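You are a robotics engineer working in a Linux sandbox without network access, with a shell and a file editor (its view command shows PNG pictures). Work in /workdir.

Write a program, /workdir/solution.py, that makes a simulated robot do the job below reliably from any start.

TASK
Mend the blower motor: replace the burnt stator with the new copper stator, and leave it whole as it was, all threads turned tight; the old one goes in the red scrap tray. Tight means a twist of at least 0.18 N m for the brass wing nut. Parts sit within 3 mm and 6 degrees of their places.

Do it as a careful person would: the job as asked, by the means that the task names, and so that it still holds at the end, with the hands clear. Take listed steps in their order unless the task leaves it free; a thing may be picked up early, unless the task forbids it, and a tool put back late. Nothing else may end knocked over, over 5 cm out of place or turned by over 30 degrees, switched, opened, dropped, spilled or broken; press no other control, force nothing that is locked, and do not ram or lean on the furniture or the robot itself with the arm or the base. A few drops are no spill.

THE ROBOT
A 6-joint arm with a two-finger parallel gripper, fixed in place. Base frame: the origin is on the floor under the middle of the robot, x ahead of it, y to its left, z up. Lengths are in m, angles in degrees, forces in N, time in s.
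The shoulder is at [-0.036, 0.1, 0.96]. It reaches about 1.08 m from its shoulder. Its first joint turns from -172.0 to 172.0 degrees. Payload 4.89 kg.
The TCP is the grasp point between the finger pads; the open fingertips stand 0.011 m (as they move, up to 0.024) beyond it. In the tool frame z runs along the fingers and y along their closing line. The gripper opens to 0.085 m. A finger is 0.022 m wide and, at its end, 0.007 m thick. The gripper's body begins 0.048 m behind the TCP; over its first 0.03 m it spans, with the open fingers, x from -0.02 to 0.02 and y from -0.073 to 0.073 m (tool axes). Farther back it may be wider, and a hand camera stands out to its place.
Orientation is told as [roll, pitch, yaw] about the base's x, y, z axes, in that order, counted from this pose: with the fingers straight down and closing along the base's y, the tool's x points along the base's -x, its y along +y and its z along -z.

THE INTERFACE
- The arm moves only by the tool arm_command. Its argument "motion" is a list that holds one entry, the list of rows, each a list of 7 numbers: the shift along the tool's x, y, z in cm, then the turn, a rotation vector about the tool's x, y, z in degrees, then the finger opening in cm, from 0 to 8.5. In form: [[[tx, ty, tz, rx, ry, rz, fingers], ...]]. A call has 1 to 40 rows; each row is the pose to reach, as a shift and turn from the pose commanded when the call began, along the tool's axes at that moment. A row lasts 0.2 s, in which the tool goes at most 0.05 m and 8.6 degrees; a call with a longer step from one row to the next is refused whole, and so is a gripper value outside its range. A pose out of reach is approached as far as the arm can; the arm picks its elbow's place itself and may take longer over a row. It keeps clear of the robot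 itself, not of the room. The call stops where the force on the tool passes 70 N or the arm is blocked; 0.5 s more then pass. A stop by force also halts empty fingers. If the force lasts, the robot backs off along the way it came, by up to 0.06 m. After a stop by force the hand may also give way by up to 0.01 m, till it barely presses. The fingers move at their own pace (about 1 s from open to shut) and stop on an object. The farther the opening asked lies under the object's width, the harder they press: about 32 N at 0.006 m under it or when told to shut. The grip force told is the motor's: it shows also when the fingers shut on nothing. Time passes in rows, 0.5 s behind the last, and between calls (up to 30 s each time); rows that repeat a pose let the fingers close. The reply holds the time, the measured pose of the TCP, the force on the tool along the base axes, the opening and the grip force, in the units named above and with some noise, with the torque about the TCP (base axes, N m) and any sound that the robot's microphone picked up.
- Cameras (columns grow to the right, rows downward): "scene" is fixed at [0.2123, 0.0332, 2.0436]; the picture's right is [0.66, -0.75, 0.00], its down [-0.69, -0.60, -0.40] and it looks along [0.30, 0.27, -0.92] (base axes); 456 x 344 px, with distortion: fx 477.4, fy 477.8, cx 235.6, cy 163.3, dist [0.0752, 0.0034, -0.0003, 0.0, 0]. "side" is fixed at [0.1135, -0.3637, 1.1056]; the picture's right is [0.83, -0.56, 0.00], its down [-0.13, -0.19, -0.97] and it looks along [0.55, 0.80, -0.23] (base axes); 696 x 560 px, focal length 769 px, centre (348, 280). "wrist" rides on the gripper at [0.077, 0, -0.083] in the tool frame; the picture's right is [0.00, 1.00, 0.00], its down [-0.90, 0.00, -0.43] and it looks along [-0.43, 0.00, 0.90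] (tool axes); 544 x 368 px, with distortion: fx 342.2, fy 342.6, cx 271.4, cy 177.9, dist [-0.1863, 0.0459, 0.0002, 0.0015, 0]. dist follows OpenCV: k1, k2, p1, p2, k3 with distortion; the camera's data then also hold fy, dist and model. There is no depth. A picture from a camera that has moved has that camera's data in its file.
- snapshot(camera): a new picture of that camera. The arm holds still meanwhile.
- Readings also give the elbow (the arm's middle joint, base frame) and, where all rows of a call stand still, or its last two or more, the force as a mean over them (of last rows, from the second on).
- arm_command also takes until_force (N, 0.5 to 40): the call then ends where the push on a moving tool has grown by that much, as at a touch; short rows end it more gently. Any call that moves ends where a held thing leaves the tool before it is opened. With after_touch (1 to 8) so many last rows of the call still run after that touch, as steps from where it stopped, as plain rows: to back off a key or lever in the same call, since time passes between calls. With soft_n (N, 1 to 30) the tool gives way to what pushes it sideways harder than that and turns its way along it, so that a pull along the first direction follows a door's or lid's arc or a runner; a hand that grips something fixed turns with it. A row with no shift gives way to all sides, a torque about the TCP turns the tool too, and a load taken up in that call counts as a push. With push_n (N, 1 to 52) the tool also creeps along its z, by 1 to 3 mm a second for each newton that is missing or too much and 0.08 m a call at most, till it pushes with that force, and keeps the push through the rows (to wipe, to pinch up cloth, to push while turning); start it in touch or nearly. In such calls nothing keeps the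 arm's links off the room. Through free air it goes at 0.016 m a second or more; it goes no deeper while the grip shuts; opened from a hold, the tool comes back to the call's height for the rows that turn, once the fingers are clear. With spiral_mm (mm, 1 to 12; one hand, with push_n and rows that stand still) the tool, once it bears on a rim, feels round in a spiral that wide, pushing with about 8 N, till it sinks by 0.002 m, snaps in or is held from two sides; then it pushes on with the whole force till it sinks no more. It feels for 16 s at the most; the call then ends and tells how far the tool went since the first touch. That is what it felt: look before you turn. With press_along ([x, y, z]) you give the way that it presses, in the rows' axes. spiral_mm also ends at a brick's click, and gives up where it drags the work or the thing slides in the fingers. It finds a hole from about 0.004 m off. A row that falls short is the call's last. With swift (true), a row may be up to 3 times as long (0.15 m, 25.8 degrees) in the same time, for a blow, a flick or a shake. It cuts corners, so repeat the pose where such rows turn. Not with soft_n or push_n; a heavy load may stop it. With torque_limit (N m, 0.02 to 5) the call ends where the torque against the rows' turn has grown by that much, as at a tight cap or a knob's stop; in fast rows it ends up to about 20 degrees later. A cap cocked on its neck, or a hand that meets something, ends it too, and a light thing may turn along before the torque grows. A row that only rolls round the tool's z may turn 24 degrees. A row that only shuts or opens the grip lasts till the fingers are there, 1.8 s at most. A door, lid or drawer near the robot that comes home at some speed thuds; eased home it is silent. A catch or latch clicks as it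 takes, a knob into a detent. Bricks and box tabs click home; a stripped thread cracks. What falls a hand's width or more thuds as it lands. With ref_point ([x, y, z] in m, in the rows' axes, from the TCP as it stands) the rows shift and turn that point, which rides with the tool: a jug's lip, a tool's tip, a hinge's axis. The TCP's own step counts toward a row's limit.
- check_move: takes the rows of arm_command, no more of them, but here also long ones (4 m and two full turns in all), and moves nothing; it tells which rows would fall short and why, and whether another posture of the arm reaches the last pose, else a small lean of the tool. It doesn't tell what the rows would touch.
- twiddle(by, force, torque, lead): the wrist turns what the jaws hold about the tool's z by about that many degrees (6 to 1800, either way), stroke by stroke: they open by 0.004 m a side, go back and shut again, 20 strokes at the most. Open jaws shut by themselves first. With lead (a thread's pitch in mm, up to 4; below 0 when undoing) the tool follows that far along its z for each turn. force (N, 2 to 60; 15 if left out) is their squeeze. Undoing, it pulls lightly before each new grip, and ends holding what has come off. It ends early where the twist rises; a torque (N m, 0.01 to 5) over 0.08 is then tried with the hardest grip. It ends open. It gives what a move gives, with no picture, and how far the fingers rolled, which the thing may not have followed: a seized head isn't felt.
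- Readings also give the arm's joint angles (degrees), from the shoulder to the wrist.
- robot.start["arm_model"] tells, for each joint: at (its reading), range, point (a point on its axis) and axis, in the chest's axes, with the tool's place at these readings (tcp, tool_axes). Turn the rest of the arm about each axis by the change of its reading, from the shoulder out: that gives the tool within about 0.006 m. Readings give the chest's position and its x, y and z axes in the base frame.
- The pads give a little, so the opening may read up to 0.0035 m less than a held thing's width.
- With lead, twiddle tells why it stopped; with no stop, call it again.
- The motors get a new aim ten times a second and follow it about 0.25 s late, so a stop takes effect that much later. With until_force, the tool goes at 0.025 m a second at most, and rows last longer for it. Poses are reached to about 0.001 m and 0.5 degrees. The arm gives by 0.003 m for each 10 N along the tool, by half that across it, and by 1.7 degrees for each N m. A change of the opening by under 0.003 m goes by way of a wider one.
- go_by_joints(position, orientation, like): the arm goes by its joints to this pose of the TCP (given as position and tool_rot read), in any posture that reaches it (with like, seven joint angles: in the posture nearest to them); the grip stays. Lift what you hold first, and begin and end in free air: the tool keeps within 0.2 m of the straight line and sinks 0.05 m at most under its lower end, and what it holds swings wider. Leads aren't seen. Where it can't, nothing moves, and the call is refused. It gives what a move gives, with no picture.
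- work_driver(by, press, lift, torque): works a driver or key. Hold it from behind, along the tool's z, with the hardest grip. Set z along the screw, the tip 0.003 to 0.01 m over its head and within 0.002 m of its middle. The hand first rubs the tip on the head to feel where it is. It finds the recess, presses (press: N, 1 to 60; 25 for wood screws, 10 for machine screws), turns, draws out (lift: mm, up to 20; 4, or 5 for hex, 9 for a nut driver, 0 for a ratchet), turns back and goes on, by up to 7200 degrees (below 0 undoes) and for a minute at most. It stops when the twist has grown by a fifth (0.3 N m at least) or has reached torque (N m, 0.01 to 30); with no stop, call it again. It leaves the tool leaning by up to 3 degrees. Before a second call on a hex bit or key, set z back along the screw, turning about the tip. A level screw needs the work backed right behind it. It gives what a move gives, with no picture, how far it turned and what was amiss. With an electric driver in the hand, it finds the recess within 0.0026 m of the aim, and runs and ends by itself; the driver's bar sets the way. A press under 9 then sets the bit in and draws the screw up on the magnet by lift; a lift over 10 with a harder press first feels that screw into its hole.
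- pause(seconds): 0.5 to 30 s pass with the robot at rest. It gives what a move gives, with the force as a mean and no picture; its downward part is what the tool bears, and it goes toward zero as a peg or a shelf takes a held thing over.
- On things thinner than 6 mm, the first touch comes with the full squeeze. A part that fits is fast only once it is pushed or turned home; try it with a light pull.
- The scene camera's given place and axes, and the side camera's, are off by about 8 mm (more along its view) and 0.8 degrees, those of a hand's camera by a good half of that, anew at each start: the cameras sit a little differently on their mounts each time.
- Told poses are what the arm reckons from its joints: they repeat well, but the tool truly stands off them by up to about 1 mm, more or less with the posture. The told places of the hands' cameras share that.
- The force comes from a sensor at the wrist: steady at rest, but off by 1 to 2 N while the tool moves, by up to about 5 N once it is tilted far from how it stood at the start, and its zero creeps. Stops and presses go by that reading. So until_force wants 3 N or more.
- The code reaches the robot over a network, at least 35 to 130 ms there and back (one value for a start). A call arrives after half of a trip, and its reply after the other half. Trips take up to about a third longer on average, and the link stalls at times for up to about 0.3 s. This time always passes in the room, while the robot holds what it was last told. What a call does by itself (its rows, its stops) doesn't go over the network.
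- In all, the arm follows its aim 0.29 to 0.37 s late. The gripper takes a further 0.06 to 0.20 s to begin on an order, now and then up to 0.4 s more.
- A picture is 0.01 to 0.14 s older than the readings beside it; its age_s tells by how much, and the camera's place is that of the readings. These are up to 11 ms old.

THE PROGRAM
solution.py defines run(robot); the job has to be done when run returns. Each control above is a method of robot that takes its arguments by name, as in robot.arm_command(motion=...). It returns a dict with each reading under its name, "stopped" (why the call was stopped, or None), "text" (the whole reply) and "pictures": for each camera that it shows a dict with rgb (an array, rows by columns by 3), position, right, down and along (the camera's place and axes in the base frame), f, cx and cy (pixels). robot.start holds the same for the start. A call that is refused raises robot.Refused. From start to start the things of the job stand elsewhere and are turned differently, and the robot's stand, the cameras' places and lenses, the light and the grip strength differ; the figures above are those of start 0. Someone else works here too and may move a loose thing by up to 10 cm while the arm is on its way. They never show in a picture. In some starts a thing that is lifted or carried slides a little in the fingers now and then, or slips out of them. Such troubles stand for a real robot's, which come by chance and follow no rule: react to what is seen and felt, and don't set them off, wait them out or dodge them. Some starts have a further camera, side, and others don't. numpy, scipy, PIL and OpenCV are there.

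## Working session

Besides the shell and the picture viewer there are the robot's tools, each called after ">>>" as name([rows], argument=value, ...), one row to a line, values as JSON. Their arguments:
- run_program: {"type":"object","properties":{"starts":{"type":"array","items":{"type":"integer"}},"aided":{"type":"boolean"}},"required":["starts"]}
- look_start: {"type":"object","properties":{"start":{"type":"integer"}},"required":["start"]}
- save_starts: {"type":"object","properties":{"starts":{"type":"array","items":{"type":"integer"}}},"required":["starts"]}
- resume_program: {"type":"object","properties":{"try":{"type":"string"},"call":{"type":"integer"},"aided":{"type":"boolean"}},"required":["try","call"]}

Start 0 reads:
time_s: 0.0
position: [0.2812, 0.398, 1.0577]
tool_rot: [0.0, 0.0, 0.0]
wrist_force: [0.0, 0.0, 0.0]
torque: [0.0, 0.0, 0.0]
width: 0.0852
finger_force: 0.0
joint angles: [43.8, -6.5, 0.0, 108.6, 102.1, 90.0, 43.8]
elbow: [0.0198, -0.028, 1.382]
chest position: [-0.0, 0.0, 0.96]
chest axes: [[1.0, -0.0002, 0.0], [0.0002, 1.0, 0.0], [0.0, 0.0, 1.0]]
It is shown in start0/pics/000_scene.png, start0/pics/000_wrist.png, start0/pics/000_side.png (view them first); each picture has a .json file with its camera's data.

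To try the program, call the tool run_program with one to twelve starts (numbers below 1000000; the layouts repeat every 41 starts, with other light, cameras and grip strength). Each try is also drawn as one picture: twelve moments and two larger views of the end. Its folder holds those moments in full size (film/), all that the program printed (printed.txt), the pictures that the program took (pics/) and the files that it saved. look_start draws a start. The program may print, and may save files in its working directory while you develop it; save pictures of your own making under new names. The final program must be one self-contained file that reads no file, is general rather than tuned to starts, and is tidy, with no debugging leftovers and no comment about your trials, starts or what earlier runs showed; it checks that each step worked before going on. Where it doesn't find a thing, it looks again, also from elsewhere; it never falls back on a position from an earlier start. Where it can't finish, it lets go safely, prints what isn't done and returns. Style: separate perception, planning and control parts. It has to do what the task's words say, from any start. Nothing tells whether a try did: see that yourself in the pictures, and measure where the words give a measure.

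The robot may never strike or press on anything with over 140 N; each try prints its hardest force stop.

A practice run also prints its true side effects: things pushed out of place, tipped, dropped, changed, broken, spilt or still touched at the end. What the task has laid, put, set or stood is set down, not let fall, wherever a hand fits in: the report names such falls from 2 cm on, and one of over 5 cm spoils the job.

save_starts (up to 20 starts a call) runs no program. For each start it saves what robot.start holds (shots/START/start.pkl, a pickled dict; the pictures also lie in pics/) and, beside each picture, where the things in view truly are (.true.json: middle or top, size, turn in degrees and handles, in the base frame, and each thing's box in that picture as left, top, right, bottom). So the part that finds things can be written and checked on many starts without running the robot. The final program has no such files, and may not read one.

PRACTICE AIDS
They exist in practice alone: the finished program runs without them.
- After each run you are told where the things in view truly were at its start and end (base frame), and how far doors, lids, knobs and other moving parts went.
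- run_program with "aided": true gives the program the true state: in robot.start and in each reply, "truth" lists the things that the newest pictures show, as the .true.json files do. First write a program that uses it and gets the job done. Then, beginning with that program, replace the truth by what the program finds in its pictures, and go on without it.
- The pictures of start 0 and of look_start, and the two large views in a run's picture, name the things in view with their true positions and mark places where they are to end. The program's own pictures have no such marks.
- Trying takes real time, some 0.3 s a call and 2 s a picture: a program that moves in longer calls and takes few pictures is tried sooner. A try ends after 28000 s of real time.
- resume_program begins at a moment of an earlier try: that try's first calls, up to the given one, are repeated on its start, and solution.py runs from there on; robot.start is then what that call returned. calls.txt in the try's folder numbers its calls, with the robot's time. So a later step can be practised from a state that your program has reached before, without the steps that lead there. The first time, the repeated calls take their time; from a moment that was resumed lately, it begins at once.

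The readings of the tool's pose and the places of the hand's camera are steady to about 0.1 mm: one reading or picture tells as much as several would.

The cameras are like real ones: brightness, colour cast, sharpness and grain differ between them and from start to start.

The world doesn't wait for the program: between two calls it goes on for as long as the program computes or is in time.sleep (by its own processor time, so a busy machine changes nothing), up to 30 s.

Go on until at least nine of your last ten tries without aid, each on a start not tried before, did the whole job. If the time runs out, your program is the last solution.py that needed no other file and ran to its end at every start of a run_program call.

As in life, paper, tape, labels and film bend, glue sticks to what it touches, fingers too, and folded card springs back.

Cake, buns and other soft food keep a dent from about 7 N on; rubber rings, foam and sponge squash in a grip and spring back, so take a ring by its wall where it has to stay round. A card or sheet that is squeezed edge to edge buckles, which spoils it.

```bash
cd /workdir; ls -laR . | head -50; cat start0/pics/*.json; nproc; free -g; python3 -c "import cv2, scipy, numpy; print(cv2.__version__, scipy.__version__, numpy.__version__)"; python3 --version
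```

```text
.:
total 16
drwxr-xr-x  4 agent agent 4096 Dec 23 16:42 .
drwxr-xr-x 22 root  root  4096 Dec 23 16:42 ..
drwxr-xr-x  2 agent agent 4096 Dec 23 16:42 pics
drwxr-xr-x  3 agent agent 4096 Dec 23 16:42 start0

./pics:
total 8
drwxr-xr-x 2 agent agent 4096 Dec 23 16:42 .
drwxr-xr-x 4 agent agent 4096 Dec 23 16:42 ..

./start0:
total 12
drwxr-xr-x 3 agent agent 4096 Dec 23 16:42 .
drwxr-xr-x 4 agent agent 4096 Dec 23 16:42 ..
drwxr-xr-x 2 agent agent 4096 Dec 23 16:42 pics

./start0/pics:
total 1080
drwxr-xr-x 2 agent agent   4096 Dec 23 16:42 .
drwxr-xr-x 3 agent agent   4096 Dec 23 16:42 ..
-rw-r--r-- 1 agent agent    273 Jan  1  1970 000_scene.json
-rw-r--r-- 1 agent agent 251310 Jan  1  1970 000_scene.png
-rw-r--r-- 1 agent agent    198 Jan  1  1970 000_side.json
-rw-r--r-- 1 agent agent 524468 Jan  1  1970 000_side.png
-rw-r--r-- 1 agent agent    273 Jan  1  1970 000_wrist.json
-rw-r--r-- 1 agent agent 302707 Jan  1  1970 000_wrist.png
{"position": [0.2123, 0.0332, 2.0436], "right": [0.6592, -0.7519, 0.0], "down": [-0.6882, -0.6034, -0.4029], "along": [0.3029, 0.2656, -0.9153], "f": 477.4, "cx": 235.6, "cy": 163.3, "fy": 477.8, "dist": [0.0752, 0.0034, -0.0003, 0.0, 0], "model": "radial", "age_s": 0.093}{"position": [0.1135, -0.3637, 1.1056], "right": [0.8255, -0.5644, 0.0], "down": [-0.1319, -0.193, -0.9723], "along": [0.5488, 0.8026, -0.2338], "f": 769.3, "cx": 348.0, "cy": 280.0, "age_s": 0.102}{"position": [0.2041, 0.3983, 1.1412], "right": [-0.001, 1.0, -0.0011], "down": [0.9032, 0.0014, 0.4291], "along": [0.4291, -0.0006, -0.9032], "f": 342.2, "cx": 271.4, "cy": 177.9, "fy": 342.6, "dist": [-0.1863, 0.0459, 0.0002, 0.0015, 0], "model": "radial", "age_s": 0.07}2
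               total        used        free      shared  buff/cache   available
Mem:               3           0           3           0           0           3
Swap:              0           0           0
4.12.0 1.16.1 2.3.5
Python 3.13.15
```

View /workdir/start0/pics/000_scene.png

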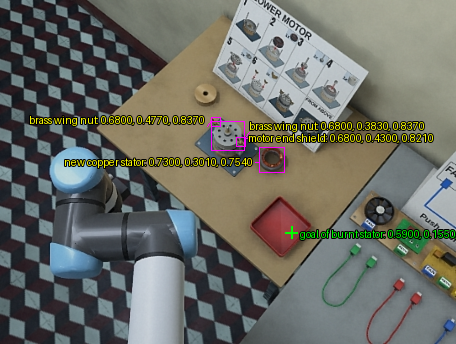

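View /workdir/start0/pics/000_wrist.png

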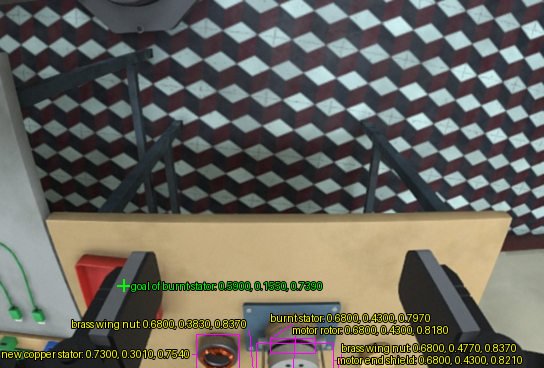

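View /workdir/start0/pics/000_side.png

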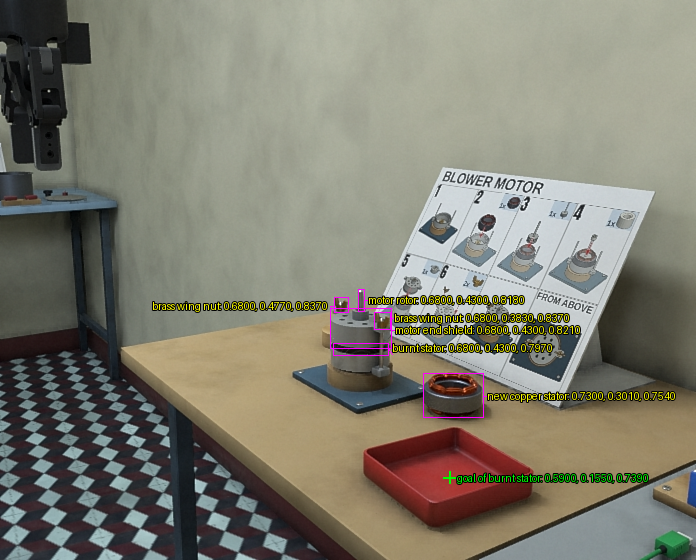

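>>> save_starts(starts=[0,1,2,3,4,5,6,7,8,9,10,11,12,13,14,15,16,17,18,19])

```text
shots/0: start.pkl, pics/000_scene.true.json, pics/000_wrist.true.json, pics/000_side.true.json
shots/1: start.pkl, pics/000_scene.true.json, pics/000_wrist.true.json, pics/000_side.true.json
shots/2: start.pkl, pics/000_scene.true.json, pics/000_wrist.true.json, pics/000_side.true.json
shots/3: start.pkl, pics/000_scene.true.json, pics/000_wrist.true.json, pics/000_side.true.json
shots/4: start.pkl, pics/000_scene.true.json, pics/000_wrist.true.json, pics/000_side.true.json
shots/5: start.pkl, pics/000_scene.true.json, pics/000_wrist.true.json, pics/000_side.true.json
shots/6: start.pkl, pics/000_scene.true.json, pics/000_wrist.true.json, pics/000_side.true.json
shots/7: start.pkl, pics/000_scene.true.json, pics/000_wrist.true.json, pics/000_side.true.json
shots/8: start.pkl, pics/000_scene.true.json, pics/000_wrist.true.json, pics/000_side.true.json
shots/9: start.pkl, pics/000_scene.true.json, pics/000_wrist.true.json, pics/000_side.true.json
shots/10: start.pkl, pics/000_scene.true.json, pics/000_wrist.true.json, pics/000_side.true.json
shots/11: start.pkl, pics/000_scene.true.json, pics/000_wrist.true.json, pics/000_side.true.json
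shots/12: start.pkl, pics/000_scene.true.json, pics/000_wrist.true.json, pics/000_side.true.json
shots/13: start.pkl, pics/000_scene.true.json, pics/000_wrist.true.json, pics/000_side.true.json
shots/14: start.pkl, pics/000_scene.true.json, pics/000_wrist.true.json, pics/000_side.true.json
shots/15: start.pkl, pics/000_scene.true.json, pics/000_wrist.true.json, pics/000_side.true.json
shots/16: start.pkl, pics/000_scene.true.json, pics/000_wrist.true.json, pics/000_side.true.json
shots/17: start.pkl, pics/000_scene.true.json, pics/000_wrist.true.json, pics/000_side.true.json
shots/18: start.pkl, pics/000_scene.true.json, pics/000_wrist.true.json, pics/000_side.true.json
shots/19: start.pkl, pics/000_scene.true.json, pics/000_wrist.true.json, pics/000_side.true.json
```

>>> look_start(start=1)

```text
time_s: 0.0
position: [0.6164, 0.0329, 1.0868]
tool_rot: [0.0, -0.1, 0.1]
wrist_force: [0.0, 0.0, 0.0]
torque: [0.0, 0.0, 0.0]
width: 0.0852
finger_force: 0.1
joint angles: [-10.6, 7.1, 0.0, 90.7, 97.9, 90.0, -10.6]
elbow: [0.1129, -0.0029, 1.382]
chest position: [-0.0001, -0.0001, 0.96]
chest axes: [[1.0, 0.0004, 0.0], [-0.0004, 1.0, 0.0], [0.0, 0.0, 1.0]]
pictures: runs/002_start1/pics/000_scene.png, runs/002_start1/pics/000_wrist.png, runs/002_start1/pics/000_side.png
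```

```bash
cd /workdir; ls -R shots/0 runs; cat shots/0/pics/000_side.true.json; echo; cat shots/0/pics/000_scene.true.json; echo; python3 -c "
import pickle
d=pickle.load(open('shots/0/start.pkl','rb'))
for k,v in d.items():
    if k=='pictures':
        for c,p in v.items(): print(c,{kk:(vv if kk!='rgb' else vv.shape) for kk,vv in p.items()})
    else: print(k,repr(v))
"
```

```text
runs:
002_start1

runs/002_start1:
pics

runs/002_start1/pics:
000_scene.json
000_scene.png
000_side.json
000_side.png
000_wrist.json
000_wrist.png

shots/0:
pics
start.pkl

shots/0/pics:
000_scene.json
000_scene.png
000_scene.true.json
000_side.json
000_side.png
000_side.true.json
000_wrist.json
000_wrist.png
000_wrist.true.json
{"time_s": 0.0, "things": [{"name": "new copper stator", "centre": [0.73, 0.301, 0.754], "size": [0.073, 0.073, 0.038], "yaw": -39.0, "tilt": 0, "foot_top_z": [0.735, 0.773], "box": [423, 373, 483, 417]}, {"name": "motor rotor", "centre": [0.68, 0.43, 0.818], "size": [0.043, 0.043, 0.102], "yaw": -90.0, "tilt": 0, "foot_top_z": [0.767, 0.869], "box": [358, 289, 364, 311]}, {"name": "motor end shield", "centre": [0.68, 0.43, 0.821], "size": [0.114, 0.081, 0.039], "yaw": -90.0, "tilt": 0, "foot_top_z": [0.802, 0.841], "box": [330, 308, 391, 348]}, {"name": "brass wing nut", "centre": [0.68, 0.477, 0.837], "size": [0.03, 0.013, 0.017], "yaw": -90.0, "tilt": 0, "foot_top_z": [0.829, 0.846], "box": [334, 297, 348, 312]}, {"name": "brass wing nut", "centre": [0.68, 0.383, 0.837], "size": [0.03, 0.013, 0.017], "yaw": -90.0, "tilt": 0, "foot_top_z": [0.829, 0.846], "box": [374, 312, 390, 329]}, {"name": "burnt stator", "centre": [0.68, 0.43, 0.797], "size": [0.073, 0.073, 0.038], "yaw": -90.0, "tilt": 0, "foot_top_z": [0.778, 0.816], "box": [333, 343, 388, 355]}, {"name":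 "motor scrap", "top": [0.59, 0.155, 0.739], "size": [0.119, 0.119], "yaw": -94.0}]}
{"time_s": 0.0, "things": [{"name": "new copper stator", "centre": [0.73, 0.301, 0.754], "size": [0.073, 0.073, 0.038], "yaw": -39.0, "tilt": 0, "foot_top_z": [0.735, 0.773], "box": [259, 147, 284, 172]}, {"name": "motor rotor", "centre": [0.68, 0.43, 0.818], "size": [0.043, 0.043, 0.102], "yaw": -90.0, "tilt": 0, "foot_top_z": [0.767, 0.869]}, {"name": "motor end shield", "centre": [0.68, 0.43, 0.821], "size": [0.114, 0.081, 0.039], "yaw": -90.0, "tilt": 0, "foot_top_z": [0.802, 0.841], "box": [211, 121, 244, 150]}, {"name": "brass wing nut", "centre": [0.68, 0.477, 0.837], "size": [0.03, 0.013, 0.017], "yaw": -90.0, "tilt": 0, "foot_top_z": [0.829, 0.846], "box": [211, 117, 220, 126]}, {"name": "brass wing nut", "centre": [0.68, 0.383, 0.837], "size": [0.03, 0.013, 0.017], "yaw": -90.0, "tilt": 0, "foot_top_z": [0.829, 0.846], "box": [236, 137, 245, 146]}, {"name": "burnt stator", "centre": [0.68, 0.43, 0.797], "size": [0.073, 0.073, 0.038], "yaw": -90.0, "tilt": 0, "foot_top_z": [0.778, 0.816]}, {"name": "motor scrap", "top": [0.59, 0.155, 0.739], "size": [0.119, 0.119], "yaw": -94.0}]}
stopped None
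text 'time_s: 0.0\nposition: [0.2812, 0.398, 1.0577]\ntool_rot: [0.0, 0.0, 0.0]\nwrist_force: [0.0, 0.0, 0.0]\ntorque: [0.0, 0.0, 0.0]\nwidth: 0.0852\nfinger_force: 0.0\njoint angles: [43.8, -6.5, 0.0, 108.6, 102.1, 90.0, 43.8]\nelbow: [0.0198, -0.028, 1.382]\nchest position: [-0.0, 0.0, 0.96]\nchest axes: [[1.0, -0.0002, 0.0], [0.0002, 1.0, 0.0], [0.0, 0.0, 1.0]]'
time_s 0.0
position [0.2812, 0.398, 1.0577]
tool_rot [0.0, 0.0, 0.0]
wrist_force [0.0, 0.0, 0.0]
torque [0.0, 0.0, 0.0]
width 0.0852
finger_force 0.0
joint angles [43.8, -6.5, 0.0, 108.6, 102.1, 90.0, 43.8]
elbow [0.0198, -0.028, 1.382]
chest position [-0.0, 0.0, 0.96]
chest axes [[1.0, -0.0002, 0.0], [0.0002, 1.0, 0.0], [0.0, 0.0, 1.0]]
scene {'position': array([0.2123, 0.0332, 2.0436]), 'right': array([ 0.6592, -0.7519,  0.    ]), 'down': array([-0.6882, -0.6034, -0.4029]), 'along': array([ 0.3029,  0.2656, -0.9153]), 'f': 477.4, 'cx': 235.6, 'cy': 163.3, 'fy': 477.8, 'dist': array([ 0.0752,  0.0034, -0.0003,  0.    ,  0.    ]), 'model': 'radial', 'age_s': 0.093, 'rgb': (344, 456, 3)}
wrist {'position': array([0.2041, 0.3983, 1.1412]), 'right': array([-0.001 ,  1.    , -0.0011]), 'down': array([0.9032, 0.0014, 0.4291]), 'along': array([ 4.291e-01, -6.000e-04, -9.032e-01]), 'f': 342.2, 'cx': 271.4, 'cy': 177.9, 'fy': 342.6, 'dist': array([-0.1863,  0.0459,  0.0002,  0.0015,  0.    ]), 'model': 'radial', 'age_s': 0.07, 'rgb': (368, 544, 3)}
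side {'position': array([ 0.1135, -0.3637,  1.1056]), 'right': array([ 0.8255, -0.5644,  0.    ]), 'down': array([-0.1319, -0.193 , -0.9723]), 'along': array([ 0.5488,  0.8026, -0.2338]), 'f': 769.3, 'cx': 348.0, 'cy': 280.0, 'age_s': 0.102, 'rgb': (560, 696, 3)}
arm_model {'at': [43.84, -6.5, 0.0, 108.63, 102.11, 90.01, 43.82], 'range': [[-170.0, 170.0], [-95.0, 112.0], [0.0, 0.0], [2.0, 164.0], [-66.0, 273.0], [-170.0, 170.0], [-175.0, 175.0]], 'point': [[0.06, 0.0, 0.0], [-0.0356, 0.0995, 0.0], [-0.0356, 0.0995, 0.0], [0.0204, -0.0283, 0.4223], [0.2969, 0.2372, 0.3399], [0.2089, 0.3288, 0.3399], [0.281, 0.398, 0.2399]], 'axis': [[0.0, 0.0, 1.0], [-0.6926, 0.7213, 0.0], [0.0, 0.0, 0.0], [-0.6926, 0.7213, 0.0], [0.6926, -0.7213, 0.0], [-0.7213, -0.6926, 0.0003], [-0.0001, -0.0004, -1.0]], 'slides': [False, False, False, False, False, False, False], 'tcp': [0.281, 0.3979, 0.0978], 'tool_axes': [[-1.0, -0.0003, 0.0001], [-0.0003, 1.0, -0.0004], [-0.0001, -0.0004, -1.0]]}
```

>>> save_starts(starts=[20,21,22,23,24,25,26,27,28,29])

```text
shots/20: start.pkl, pics/000_scene.true.json, pics/000_wrist.true.json, pics/000_side.true.json
shots/21: start.pkl, pics/000_scene.true.json, pics/000_wrist.true.json, pics/000_side.true.json
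shots/22: start.pkl, pics/000_scene.true.json, pics/000_wrist.true.json, pics/000_side.true.json
shots/23: start.pkl, pics/000_scene.true.json, pics/000_wrist.true.json, pics/000_side.true.json
shots/24: start.pkl, pics/000_scene.true.json, pics/000_wrist.true.json, pics/000_side.true.json
shots/25: start.pkl, pics/000_scene.true.json, pics/000_wrist.true.json, pics/000_side.true.json
shots/26: start.pkl, pics/000_scene.true.json, pics/000_wrist.true.json, pics/000_side.true.json
shots/27: start.pkl, pics/000_scene.true.json, pics/000_wrist.true.json, pics/000_side.true.json
shots/28: start.pkl, pics/000_scene.true.json, pics/000_wrist.true.json, pics/000_side.true.json
shots/29: start.pkl, pics/000_scene.true.json, pics/000_wrist.true.json, pics/000_side.true.json
```

View /workdir/runs/002_start1/pics/000_side.png

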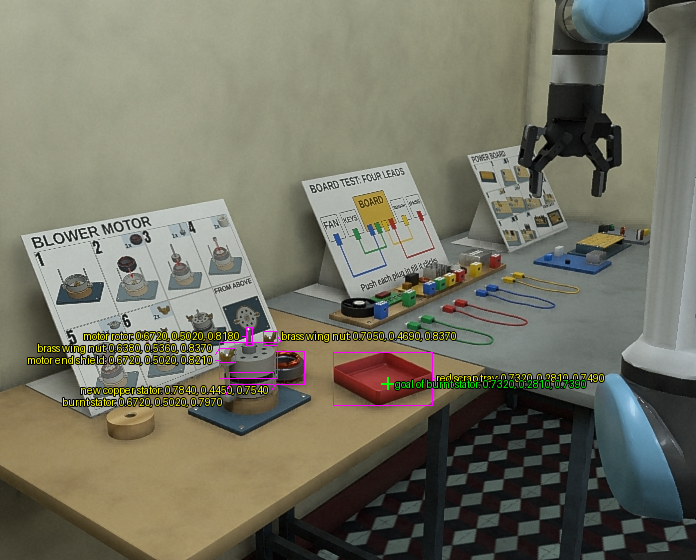

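```bash
cd /workdir; cat > tab.py <<'E'
import pickle,json,glob,os
import numpy as np
for s in range(30):
    d=pickle.load(open(f'shots/{s}/start.pkl','rb'))
    th={}
    for f in glob.glob(f'shots/{s}/pics/*.true.json'):
        for t in json.load(open(f))['things']:
            k=t['name']
            c=t.get('centre',t.get('top'))
            th[(k,tuple(c))]=t
    print('==',s,d['position'],d['tool_rot'],d['joint angles'],list(d['pictures']),d['pictures']['scene']['position'], d['pictures']['wrist']['rgb'].shape, d['pictures']['wrist']['f'], d['pictures']['scene']['rgb'].shape)
    print('   '+' | '.join(f"{k[0][:14]} {list(k[1])} {t['yaw']}" for k,t in sorted(th.items()) if k[0] not in('motor rotor',)))
E
python3 tab.py
```

```text
== 0 [0.2812, 0.398, 1.0577] [0.0, 0.0, 0.0] [43.8, -6.5, 0.0, 108.6, 102.1, 90.0, 43.8] ['scene', 'wrist', 'side'] [0.2123 0.0332 2.0436] (368, 544, 3) 342.2 (344, 456, 3)
   brass wing nut [0.68, 0.383, 0.837] -90.0 | brass wing nut [0.68, 0.477, 0.837] -90.0 | burnt stator [0.68, 0.43, 0.797] -90.0 | motor end shie [0.68, 0.43, 0.821] -90.0 | motor scrap [0.59, 0.155, 0.739] -94.0 | new copper sta [0.73, 0.301, 0.754] -39.0
== 1 [0.6164, 0.0329, 1.0868] [0.0, -0.1, 0.1] [-10.6, 7.1, 0.0, 90.7, 97.9, 90.0, -10.6] ['scene', 'wrist', 'side'] [0.4454 0.199  1.7066] (368, 544, 3) 342.2 (344, 456, 3)
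   brass wing nut [0.638, 0.536, 0.837] -45.0 | brass wing nut [0.705, 0.469, 0.837] -45.0 | burnt stator [0.672, 0.502, 0.797] -45.0 | motor end shie [0.672, 0.502, 0.821] -45.0 | motor scrap [0.732, 0.281, 0.739] -59.0 | new copper sta [0.784, 0.445, 0.754] -54.0 | red scrap tray [0.732, 0.281, 0.749] -59.0
== 2 [0.5126, 0.3703, 1.047] [0.2, 0.4, 0.0] [25.9, 11.9, 0.0, 90.9, 102.5, 89.6, 25.9] ['scene', 'wrist', 'side'] [0.432  0.4629 1.7427] (368, 544, 3) 342.2 (344, 456, 3)
   brass wing nut [0.68, 0.483, 0.837] -90.0 | brass wing nut [0.68, 0.577, 0.837] -90.0 | burnt stator [0.68, 0.53, 0.797] -90.0 | motor end shie [0.68, 0.53, 0.821] -90.0 | motor scrap [0.672, 0.239, 0.739] -89.0 | new copper sta [0.596, 0.375, 0.754] -154.0 | red scrap tray [0.672, 0.239, 0.749] -89.0
== 3 [0.4279, 0.2485, 1.1372] [0.1, -0.1, 0.0] [16.5, -9.4, 0.0, 99.4, 90.2, 90.0, 16.5] ['scene', 'wrist', 'side'] [0.4632 0.3184 1.7505] (368, 544, 3) 342.2 (344, 456, 3)
   brass wing nut [0.73, 0.433, 0.837] -90.0 | brass wing nut [0.73, 0.527, 0.837] -90.0 | burnt stator [0.73, 0.48, 0.797] -90.0 | motor end shie [0.73, 0.48, 0.821] -90.0 | motor scrap [0.695, 0.205, 0.739] -117.0 | new copper sta [0.771, 0.366, 0.754] -65.0
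== 4 [0.4642, 0.2835, 1.0568] [0.0, 0.0, 0.0] [19.3, -1.0, 0.0, 103.7, 102.7, 90.0, 19.4] ['scene', 'wrist', 'side'] [0.3354 0.6096 1.7028] (368, 544, 3) 342.2 (344, 456, 3)
   brass wing nut [0.68, 0.433, 0.837] -90.0 | brass wing nut [0.68, 0.527, 0.837] -90.0 | burnt stator [0.68, 0.48, 0.797] -90.0 | motor end shie [0.68, 0.48, 0.821] -90.0 | motor scrap [0.623, 0.196, 0.739] -88.0 | new copper sta [0.743, 0.347, 0.754] -145.0 | red scrap tray [0.623, 0.196, 0.749] -88.0
== 5 [0.3887, -0.2387, 1.1182] [0.0, -0.1, 0.1] [-55.2, -14.8, 0.0, 106.4, 91.6, 90.0, -55.3] ['scene', 'wrist', 'side'] [ 0.0608 -0.4281  1.7185] (368, 544, 3) 342.2 (344, 456, 3)
   brass wing nut [0.333, -0.73, 0.837] -180.0 | brass wing nut [0.427, -0.73, 0.837] -180.0 | burnt stator [0.38, -0.73, 0.797] -180.0 | motor end shie [0.38, -0.73, 0.821] -180.0 | motor scrap [0.14, -0.708, 0.739] -169.0 | new copper sta [0.268, -0.771, 0.754] -176.0
== 6 [0.5607, -0.0069, 1.0447] [0.0, 0.0, 0.0] [-16.3, 0.4, 0.0, 104.1, 104.5, 90.0, -16.3] ['scene', 'wrist', 'side'] [0.3835 0.3598 1.743 ] (368, 544, 3) 342.2 (344, 456, 3)Traceback (most recent call last):
  File "/workdir/tab.py", line 12, in <module>
    print('   '+' | '.join(f"{k[0][:14]} {list(k[1])} {t['yaw']}" for k,t in sorted(th.items()) if k[0] not in('motor rotor',)))
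                ~~~~~~~~~~^^^^^^^^^^^^^^^^^^^^^^^^^^^^^^^^^^^^^^^^^^^^^^^^^^^^^^^^^^^^^^^^^^^^^^^^^^^^^^^^^^^^^^^^^^^^^^^^^^^^^
  File "/workdir/tab.py", line 12, in <genexpr>
    print('   '+' | '.join(f"{k[0][:14]} {list(k[1])} {t['yaw']}" for k,t in sorted(th.items()) if k[0] not in('motor rotor',)))
                                                       ~^^^^^^^
KeyError: 'yaw'
```

```bash
cd /workdir; mkdir -p v; python3 -c "
import pickle,numpy as np,cv2
for n,rg in enumerate([range(0,12),range(12,24)]):
    ims=[]
    for s in rg:
        d=pickle.load(open(f'shots/{s}/start.pkl','rb'))
        im=cv2.resize(d['pictures']['scene']['rgb'],(456,344))[:,:,::-1].copy()
        cv2.putText(im,str(s),(5,20),0,0.7,(0,255,255),2)
        ims.append(im)
    cv2.imwrite(f'v/scene{n}.png',np.vstack([np.hstack(ims[i:i+4]) for i in range(0,12,4)]))
"
```

```text
(no output)
```

```bash
cd /workdir; sed -i "s/t\['yaw'\]/t.get('yaw')/" tab.py; python3 tab.py
```

```text
== 0 [0.2812, 0.398, 1.0577] [0.0, 0.0, 0.0] [43.8, -6.5, 0.0, 108.6, 102.1, 90.0, 43.8] ['scene', 'wrist', 'side'] [0.2123 0.0332 2.0436] (368, 544, 3) 342.2 (344, 456, 3)
   brass wing nut [0.68, 0.383, 0.837] -90.0 | brass wing nut [0.68, 0.477, 0.837] -90.0 | burnt stator [0.68, 0.43, 0.797] -90.0 | motor end shie [0.68, 0.43, 0.821] -90.0 | motor scrap [0.59, 0.155, 0.739] -94.0 | new copper sta [0.73, 0.301, 0.754] -39.0
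== 1 [0.6164, 0.0329, 1.0868] [0.0, -0.1, 0.1] [-10.6, 7.1, 0.0, 90.7, 97.9, 90.0, -10.6] ['scene', 'wrist', 'side'] [0.4454 0.199  1.7066] (368, 544, 3) 342.2 (344, 456, 3)
   brass wing nut [0.638, 0.536, 0.837] -45.0 | brass wing nut [0.705, 0.469, 0.837] -45.0 | burnt stator [0.672, 0.502, 0.797] -45.0 | motor end shie [0.672, 0.502, 0.821] -45.0 | motor scrap [0.732, 0.281, 0.739] -59.0 | new copper sta [0.784, 0.445, 0.754] -54.0 | red scrap tray [0.732, 0.281, 0.749] -59.0
== 2 [0.5126, 0.3703, 1.047] [0.2, 0.4, 0.0] [25.9, 11.9, 0.0, 90.9, 102.5, 89.6, 25.9] ['scene', 'wrist', 'side'] [0.432  0.4629 1.7427] (368, 544, 3) 342.2 (344, 456, 3)
   brass wing nut [0.68, 0.483, 0.837] -90.0 | brass wing nut [0.68, 0.577, 0.837] -90.0 | burnt stator [0.68, 0.53, 0.797] -90.0 | motor end shie [0.68, 0.53, 0.821] -90.0 | motor scrap [0.672, 0.239, 0.739] -89.0 | new copper sta [0.596, 0.375, 0.754] -154.0 | red scrap tray [0.672, 0.239, 0.749] -89.0
== 3 [0.4279, 0.2485, 1.1372] [0.1, -0.1, 0.0] [16.5, -9.4, 0.0, 99.4, 90.2, 90.0, 16.5] ['scene', 'wrist', 'side'] [0.4632 0.3184 1.7505] (368, 544, 3) 342.2 (344, 456, 3)
   brass wing nut [0.73, 0.433, 0.837] -90.0 | brass wing nut [0.73, 0.527, 0.837] -90.0 | burnt stator [0.73, 0.48, 0.797] -90.0 | motor end shie [0.73, 0.48, 0.821] -90.0 | motor scrap [0.695, 0.205, 0.739] -117.0 | new copper sta [0.771, 0.366, 0.754] -65.0
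== 4 [0.4642, 0.2835, 1.0568] [0.0, 0.0, 0.0] [19.3, -1.0, 0.0, 103.7, 102.7, 90.0, 19.4] ['scene', 'wrist', 'side'] [0.3354 0.6096 1.7028] (368, 544, 3) 342.2 (344, 456, 3)
   brass wing nut [0.68, 0.433, 0.837] -90.0 | brass wing nut [0.68, 0.527, 0.837] -90.0 | burnt stator [0.68, 0.48, 0.797] -90.0 | motor end shie [0.68, 0.48, 0.821] -90.0 | motor scrap [0.623, 0.196, 0.739] -88.0 | new copper sta [0.743, 0.347, 0.754] -145.0 | red scrap tray [0.623, 0.196, 0.749] -88.0
== 5 [0.3887, -0.2387, 1.1182] [0.0, -0.1, 0.1] [-55.2, -14.8, 0.0, 106.4, 91.6, 90.0, -55.3] ['scene', 'wrist', 'side'] [ 0.0608 -0.4281  1.7185] (368, 544, 3) 342.2 (344, 456, 3)
   brass wing nut [0.333, -0.73, 0.837] -180.0 | brass wing nut [0.427, -0.73, 0.837] -180.0 | burnt stator [0.38, -0.73, 0.797] -180.0 | motor end shie [0.38, -0.73, 0.821] -180.0 | motor scrap [0.14, -0.708, 0.739] -169.0 | new copper sta [0.268, -0.771, 0.754] -176.0
== 6 [0.5607, -0.0069, 1.0447] [0.0, 0.0, 0.0] [-16.3, 0.4, 0.0, 104.1, 104.5, 90.0, -16.3] ['scene', 'wrist', 'side'] [0.3835 0.3598 1.743 ] (368, 544, 3) 342.2 (344, 456, 3)
   brass wing nut [0.78, 0.433, 0.837] -90.0 | brass wing nut [0.78, 0.527, 0.837] -90.0 | burnt stator [0.78, 0.48, 0.797] -90.0 | green lead [0.68, -0.015, 0.738] None | green plug [0.777, -0.041, 0.741] -90.0 | green plug [0.777, 0.011, 0.741] -90.0 | motor end shie [0.78, 0.48, 0.821] -90.0 | motor scrap [0.699, 0.224, 0.739] -74.0 | new copper sta [0.846, 0.337, 0.754] -174.0 | red lead [0.679, -0.155, 0.738] None | red plug [0.777, -0.181, 0.741] -90.0 | red plug [0.777, -0.129, 0.741] -90.0 | red scrap tray [0.699, 0.224, 0.749] -74.0
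== 7 [0.5607, 0.008, 1.0613] [0.0, 0.0, 0.0] [-14.6, -0.2, 0.0, 102.2, 102.1, 90.0, -14.6] ['scene', 'wrist', 'side'] [ 0.5573 -0.0303  1.7268] (368, 544, 3) 342.2 (344, 456, 3)
   brass wing nut [0.83, 0.033, 0.837] -90.0 | brass wing nut [0.83, 0.127, 0.837] -90.0 | burnt stator [0.83, 0.08, 0.797] -90.0 | motor end shie [0.83, 0.08, 0.821] -90.0 | motor scrap [0.751, -0.181, 0.739] -79.0 | new copper sta [0.902, -0.04, 0.754] 106.0 | red scrap tray [0.751, -0.181, 0.749] -79.0
== 8 [0.3085, 0.3888, 1.1249] [0.0, 0.0, 0.1] [40.5, -6.8, 0.0, 99.0, 92.2, 90.0, 40.5] ['scene', 'wrist', 'side'] [0.3986 0.5627 1.7506] (368, 544, 3) 342.2 (344, 456, 3)
   brass wing nut [0.68, 0.583, 0.837] -90.0 | brass wing nut [0.68, 0.677, 0.837] -90.0 | burnt stator [0.68, 0.63, 0.797] -90.0 | motor end shie [0.68, 0.63, 0.821] -90.0 | motor scrap [0.605, 0.345, 0.739] -89.0 | new copper sta [0.638, 0.517, 0.754] -153.0
== 9 [0.4339, -0.0762, 1.0559] [0.1, 0.0, 0.0] [-32.1, -17.6, 0.0, 117.5, 99.8, 90.0, -32.1] ['scene', 'wrist', 'side'] [0.4341 0.3588 1.775 ] (368, 544, 3) 342.2 (344, 456, 3)
   brass wing nut [0.68, 0.433, 0.837] -90.0 | brass wing nut [0.68, 0.527, 0.837] -90.0 | burnt stator [0.68, 0.48, 0.797] -90.0 | green lead [0.58, -0.015, 0.738] None | green plug [0.677, -0.041, 0.741] -90.0 | green plug [0.677, 0.011, 0.741] -90.0 | motor end shie [0.68, 0.48, 0.821] -90.0 | motor scrap [0.609, 0.188, 0.739] -84.0 | new copper sta [0.776, 0.473, 0.754] -109.0 | red lead [0.579, -0.155, 0.738] None | red plug [0.677, -0.181, 0.741] -90.0 | red plug [0.677, -0.129, 0.741] -90.0 | red scrap tray [0.609, 0.188, 0.749] -84.0
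== 10 [0.2421, 0.4691, 1.1164] [0.0, 0.0, 0.0] [53.3, -0.8, 0.0, 94.7, 93.8, 90.0, 53.3] ['scene', 'wrist', 'side'] [0.4036 0.4918 1.7886] (368, 544, 3) 342.2 (344, 456, 3)
   brass wing nut [0.68, 0.533, 0.837] -90.0 | brass wing nut [0.68, 0.627, 0.837] -90.0 | burnt stator [0.68, 0.58, 0.797] -90.0 | motor end shie [0.68, 0.58, 0.821] -90.0 | motor scrap [0.577, 0.337, 0.739] -81.0 | new copper sta [0.708, 0.459, 0.754] -168.0
== 11 [0.07, 0.4996, 1.0673] [0.0, 0.0, 0.0] [73.3, -0.4, 0.0, 101.6, 101.1, 90.0, 73.3] ['scene', 'wrist', 'side'] [0.3046 0.3771 1.8308] (368, 544, 3) 342.2 (344, 456, 3)
   brass wing nut [0.68, 0.583, 0.837] -90.0 | brass wing nut [0.68, 0.677, 0.837] -90.0 | burnt stator [0.68, 0.63, 0.797] -90.0 | motor end shie [0.68, 0.63, 0.821] -90.0 | motor scrap [0.739, 0.346, 0.739] 176.0 | new copper sta [0.761, 0.523, 0.754] -158.0
== 12 [0.1632, 0.4299, 1.1019] [0.0, 0.0, 0.0] [58.8, -9.4, 0.0, 104.6, 95.2, 90.0, 58.9] ['scene', 'wrist', 'side'] [0.356  0.3435 1.8188] (368, 544, 3) 342.2 (344, 456, 3)
   brass wing nut [0.68, 0.433, 0.837] -90.0 | brass wing nut [0.68, 0.527, 0.837] -90.0 | burnt stator [0.68, 0.48, 0.797] -90.0 | motor end shie [0.68, 0.48, 0.821] -90.0 | motor scrap [0.695, 0.19, 0.739] -81.0 | new copper sta [0.598, 0.369, 0.754] 165.0
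== 13 [0.5563, -0.1642, 1.0938] [0.0, 0.0, -0.1] [-33.2, 2.2, 0.0, 95.0, 97.2, 90.0, -33.1] ['scene', 'wrist', 'side'] [0.3513 0.3007 1.8393] (368, 544, 3) 342.2 (344, 456, 3)
   brass wing nut [0.78, 0.383, 0.837] -90.0 | brass wing nut [0.78, 0.477, 0.837] -90.0 | burnt stator [0.78, 0.43, 0.797] -90.0 | green lead [0.68, -0.065, 0.738] None | green plug [0.777, -0.091, 0.741] -90.0 | green plug [0.777, -0.039, 0.741] -90.0 | motor end shie [0.78, 0.43, 0.821] -90.0 | motor scrap [0.663, 0.24, 0.739] -75.0 | new copper sta [0.859, 0.296, 0.754] 93.0 | red lead [0.679, -0.205, 0.738] None | red plug [0.777, -0.231, 0.741] -90.0 | red plug [0.777, -0.179, 0.741] -90.0
== 14 [0.1551, 0.5394, 1.1033] [0.1, 0.0, 0.0] [65.8, 5.5, 0.0, 90.1, 95.6, 89.9, 65.7] ['scene', 'wrist', 'side'] [0.4268 0.5066 1.8407] (368, 544, 3) 342.2 (344, 456, 3)
   brass wing nut [0.73, 0.533, 0.837] -90.0 | brass wing nut [0.73, 0.627, 0.837] -90.0 | burnt stator [0.73, 0.58, 0.797] -90.0 | motor end shie [0.73, 0.58, 0.821] -90.0 | motor scrap [0.738, 0.294, 0.739] -84.0 | new copper sta [0.657, 0.438, 0.754] -54.0
== 15 [0.356, -0.4986, 1.0602] [0.0, 0.0, 0.0] [-72.7, 10.8, 0.0, 90.3, 101.0, 90.0, -72.7] ['scene', 'wrist', 'side'] [ 0.6268 -0.5184  1.7286] (368, 544, 3) 342.2 (344, 456, 3)
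   brass wing nut [0.681, -0.351, 0.837] -135.0 | brass wing nut [0.747, -0.285, 0.837] -135.0 | burnt stator [0.714, -0.318, 0.797] -135.0 | green lead [0.293, -0.597, 0.738] None | green plug [0.344, -0.684, 0.741] -135.0 | green plug [0.381, -0.648, 0.741] -135.0 | motor end shie [0.714, -0.318, 0.821] -135.0 | motor scrap [0.547, -0.506, 0.739] -158.0 | new copper sta [0.799, -0.362, 0.754] 147.0 | red lead [0.194, -0.696, 0.738] None | red plug [0.245, -0.783, 0.741] -135.0 | red plug [0.282, -0.747, 0.741] -135.0 | red scrap tray [0.547, -0.506, 0.749] -158.0
== 16 [0.5347, 0.1669, 1.13] [0.0, 0.0, 0.0] [3.9, -0.9, 0.0, 92.8, 91.9, 90.0, 3.9] ['scene', 'wrist', 'side'] [ 0.3774 -0.0145  1.7744] (368, 544, 3) 342.2 (344, 456, 3)
   brass wing nut [0.61, -0.351, 0.837] -135.0 | brass wing nut [0.677, -0.285, 0.837] -135.0 | burnt stator [0.644, -0.318, 0.797] -135.0 | motor end shie [0.644, -0.318, 0.821] -135.0 | motor scrap [0.458, -0.409, 0.739] 103.0 | new copper sta [0.71, -0.386, 0.754] -44.0
== 17 [0.2722, 0.435, 1.1003] [-0.1, -0.1, 0.1] [48.0, -3.3, 0.0, 99.4, 96.1, 90.1, 47.9] ['scene', 'wrist', 'side'] [0.4015 0.4528 1.7361] (368, 544, 3) 342.2 (344, 456, 3)
   brass wing nut [0.68, 0.383, 0.837] -90.0 | brass wing nut [0.68, 0.477, 0.837] -90.0 | burnt stator [0.68, 0.43, 0.797] -90.0 | motor end shie [0.68, 0.43, 0.821] -90.0 | motor scrap [0.737, 0.254, 0.739] -97.0 | new copper sta [0.603, 0.293, 0.754] 122.0
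== 18 [0.0579, 0.4729, 1.1086] [0.0, 0.0, 0.0] [73.8, -5.0, 0.0, 99.8, 94.8, 90.0, 73.9] ['scene', 'wrist', 'side'] [0.3692 0.5162 1.8784] (368, 544, 3) 342.2 (344, 456, 3)
   brass wing nut [0.68, 0.533, 0.837] -90.0 | brass wing nut [0.68, 0.627, 0.837] -90.0 | burnt stator [0.68, 0.58, 0.797] -90.0 | motor end shie [0.68, 0.58, 0.821] -90.0 | motor scrap [0.6, 0.309, 0.739] -101.0 | new copper sta [0.687, 0.453, 0.754] -109.0
== 19 [0.4489, 0.4344, 1.0766] [0.0, 0.0, 0.0] [34.9, 10.8, 0.0, 87.8, 98.7, 90.0, 34.9] ['scene', 'wrist', 'side'] [0.4987 0.3576 1.7619] (368, 544, 3) 342.2 (344, 456, 3)
   brass wing nut [0.68, 0.433, 0.837] -90.0 | brass wing nut [0.68, 0.527, 0.837] -90.0 | burnt stator [0.68, 0.48, 0.797] -90.0 | motor end shie [0.68, 0.48, 0.821] -90.0 | motor scrap [0.629, 0.198, 0.739] -101.0 | new copper sta [0.663, 0.347, 0.754] 33.0 | red scrap tray [0.629, 0.198, 0.749] -101.0
== 20 [0.3738, 0.2551, 1.1531] [0.0, 0.0, 0.0] [19.8, -14.9, 0.0, 101.4, 86.4, 90.0, 19.8] ['scene', 'wrist', 'side'] [0.3578 0.3421 1.717 ] (368, 544, 3) 342.2 (344, 456, 3)
   brass wing nut [0.78, 0.433, 0.837] -90.0 | brass wing nut [0.78, 0.527, 0.837] -90.0 | burnt stator [0.78, 0.48, 0.797] -90.0 | motor end shie [0.78, 0.48, 0.821] -90.0 | motor scrap [0.805, 0.295, 0.739] 26.0 | new copper sta [0.646, 0.405, 0.754] -151.0
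== 21 [0.5812, 0.1057, 1.0923] [0.0, -0.1, 0.0] [-3.1, 3.5, 0.0, 93.9, 97.4, 90.0, -3.1] ['scene', 'wrist', 'side'] [0.4817 0.1849 1.7036] (368, 544, 3) 342.2 (344, 456, 3)
   brass wing nut [0.73, 0.533, 0.837] -90.0 | brass wing nut [0.73, 0.627, 0.837] -90.0 | burnt stator [0.73, 0.58, 0.797] -90.0 | green lead [0.63, 0.085, 0.738] None | green plug [0.727, 0.059, 0.741] -90.0 | green plug [0.727, 0.111, 0.741] -90.0 | motor end shie [0.73, 0.58, 0.821] -90.0 | motor scrap [0.721, 0.289, 0.739] -85.0 | new copper sta [0.748, 0.444, 0.754] 122.0 | red lead [0.629, -0.055, 0.738] None | red plug [0.727, -0.081, 0.741] -90.0 | red plug [0.727, -0.029, 0.741] -90.0 | red scrap tray [0.721, 0.289, 0.749] -85.0
== 22 [0.3761, 0.2864, 1.1302] [0.0, 0.0, -0.1] [23.9, -11.8, 0.0, 102.3, 90.5, 90.0, 24.0] ['scene', 'wrist', 'side'] [0.4479 0.1448 1.712 ] (368, 544, 3) 342.2 (344, 456, 3)
   brass wing nut [0.73, 0.433, 0.837] -90.0 | brass wing nut [0.73, 0.527, 0.837] -90.0 | burnt stator [0.73, 0.48, 0.797] -90.0 | motor end shie [0.73, 0.48, 0.821] -90.0 | motor scrap [0.72, 0.187, 0.739] -85.0 | new copper sta [0.695, 0.343, 0.754] -116.0
== 23 [0.5985, 0.181, 1.0964] [0.0, 0.0, 0.0] [5.0, 8.4, 0.0, 87.7, 96.1, 90.0, 5.0] ['scene', 'wrist', 'side'] [0.4165 0.4894 1.7155] (368, 544, 3) 342.2 (344, 456, 3)
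   brass wing nut [0.68, 0.483, 0.837] -90.0 | brass wing nut [0.68, 0.577, 0.837] -90.0 | burnt stator [0.68, 0.53, 0.797] -90.0 | green lead [0.58, 0.035, 0.738] None | green plug [0.677, 0.009, 0.741] -90.0 | green plug [0.677, 0.061, 0.741] -90.0 | motor end shie [0.68, 0.53, 0.821] -90.0 | motor scrap [0.699, 0.243, 0.739] -77.0 | new copper sta [0.72, 0.382, 0.754] -71.0 | red plug [0.677, -0.079, 0.741] -90.0 | red scrap tray [0.699, 0.243, 0.749] -77.0
== 24 [0.5984, 0.1343, 1.1035] [0.0, 0.0, -0.1] [0.1, 6.5, 0.0, 88.9, 95.4, 90.0, 0.1] ['scene', 'wrist', 'side'] [0.6719 0.3372 1.7743] (368, 544, 3) 342.2 (344, 456, 3)
   brass wing nut [0.73, 0.483, 0.837] -90.0 | brass wing nut [0.73, 0.577, 0.837] -90.0 | burnt stator [0.73, 0.53, 0.797] -90.0 | green lead [0.63, 0.035, 0.738] None | green plug [0.727, 0.009, 0.741] -90.0 | green plug [0.727, 0.061, 0.741] -90.0 | motor end shie [0.73, 0.53, 0.821] -90.0 | motor scrap [0.661, 0.376, 0.739] -116.0 | new copper sta [0.801, 0.398, 0.754] -94.0 | red lead [0.629, -0.105, 0.738] None | red plug [0.727, -0.079, 0.741] -90.0 | red scrap tray [0.661, 0.376, 0.749] -116.0
== 25 [0.5092, 0.1149, 1.0681] [0.0, 0.0, 0.0] [-2.4, -5.6, 0.0, 106.2, 100.6, 90.0, -2.4] ['scene', 'wrist', 'side'] [0.4078 0.63   1.7476] (368, 544, 3) 342.2 (344, 456, 3)
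   brass wing nut [0.68, 0.533, 0.837] -90.0 | brass wing nut [0.68, 0.627, 0.837] -90.0 | burnt stator [0.68, 0.58, 0.797] -90.0 | green lead [0.58, 0.085, 0.738] None | green plug [0.677, 0.059, 0.741] -90.0 | green plug [0.677, 0.111, 0.741] -90.0 | motor end shie [0.68, 0.58, 0.821] -90.0 | motor scrap [0.581, 0.307, 0.739] -115.0 | new copper sta [0.738, 0.452, 0.754] -139.0 | red lead [0.579, -0.055, 0.738] None | red plug [0.677, -0.081, 0.741] -90.0 | red plug [0.677, -0.029, 0.741] -90.0 | red scrap tray [0.581, 0.307, 0.749] -115.0
== 26 [0.1311, 0.44, 1.0547] [0.0, 0.0, 0.0] [63.3, -7.8, 0.0, 110.2, 102.5, 90.0, 63.3] ['scene', 'wrist', 'side'] [0.2643 0.6504 1.7862] (368, 544, 3) 342.2 (344, 456, 3)
   brass wing nut [0.73, 0.533, 0.837] -90.0 | brass wing nut [0.73, 0.627, 0.837] -90.0 | burnt stator [0.73, 0.58, 0.797] -90.0 | motor end shie [0.73, 0.58, 0.821] -90.0 | motor scrap [0.726, 0.3, 0.739] -71.0 | new copper sta [0.673, 0.455, 0.754] 65.0
== 27 [0.4432, 0.3339, 1.0648] [0.0, 0.1, 0.0] [25.8, 0.8, 0.0, 100.6, 101.4, 90.0, 25.8] ['scene', 'wrist', 'side'] [0.4459 0.5904 1.7285] (368, 544, 3) 342.2 (344, 456, 3)
   brass wing nut [0.68, 0.533, 0.837] -90.0 | brass wing nut [0.68, 0.627, 0.837] -90.0 | burnt stator [0.68, 0.58, 0.797] -90.0 | green lead [0.58, 0.085, 0.738] None | motor end shie [0.68, 0.58, 0.821] -90.0 | motor scrap [0.617, 0.283, 0.739] -88.0 | new copper sta [0.645, 0.457, 0.754] 69.0 | red scrap tray [0.617, 0.283, 0.749] -88.0
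== 28 [0.5015, -0.283, 1.0949] [0.0, 0.0, 0.0] [-47.5, 2.4, 0.0, 94.5, 96.9, 90.0, -47.5] ['scene', 'wrist', 'side'] [-0.0914 -0.5003  1.7576] (368, 544, 3) 342.2 (344, 456, 3)
   brass wing nut [0.257, -0.564, 0.837] -135.0 | brass wing nut [0.323, -0.497, 0.837] -135.0 | burnt stator [0.29, -0.53, 0.797] -135.0 | motor end shie [0.29, -0.53, 0.821] -135.0 | motor scrap [0.148, -0.743, 0.739] 125.0 | new copper sta [0.097, -0.583, 0.754] 15.0 | rotor block [0.467, -0.474, 0.747] -135.0
== 29 [0.4992, 0.2212, 1.0861] [-0.1, -0.1, 0.0] [11.0, -2.0, 0.0, 100.3, 98.4, 90.1, 11.0] ['scene', 'wrist', 'side'] [0.4352 0.5096 1.6973] (368, 544, 3) 342.2 (344, 456, 3)
   brass wing nut [0.73, 0.483, 0.837] -90.0 | brass wing nut [0.73, 0.577, 0.837] -90.0 | burnt stator [0.73, 0.53, 0.797] -90.0 | green lead [0.63, 0.035, 0.738] None | green plug [0.727, 0.061, 0.741] -90.0 | motor end shie [0.73, 0.53, 0.821] -90.0 | motor scrap [0.731, 0.254, 0.739] -87.0 | new copper sta [0.764, 0.392, 0.754] 104.0 | red scrap tray [0.731, 0.254, 0.749] -87.0
```

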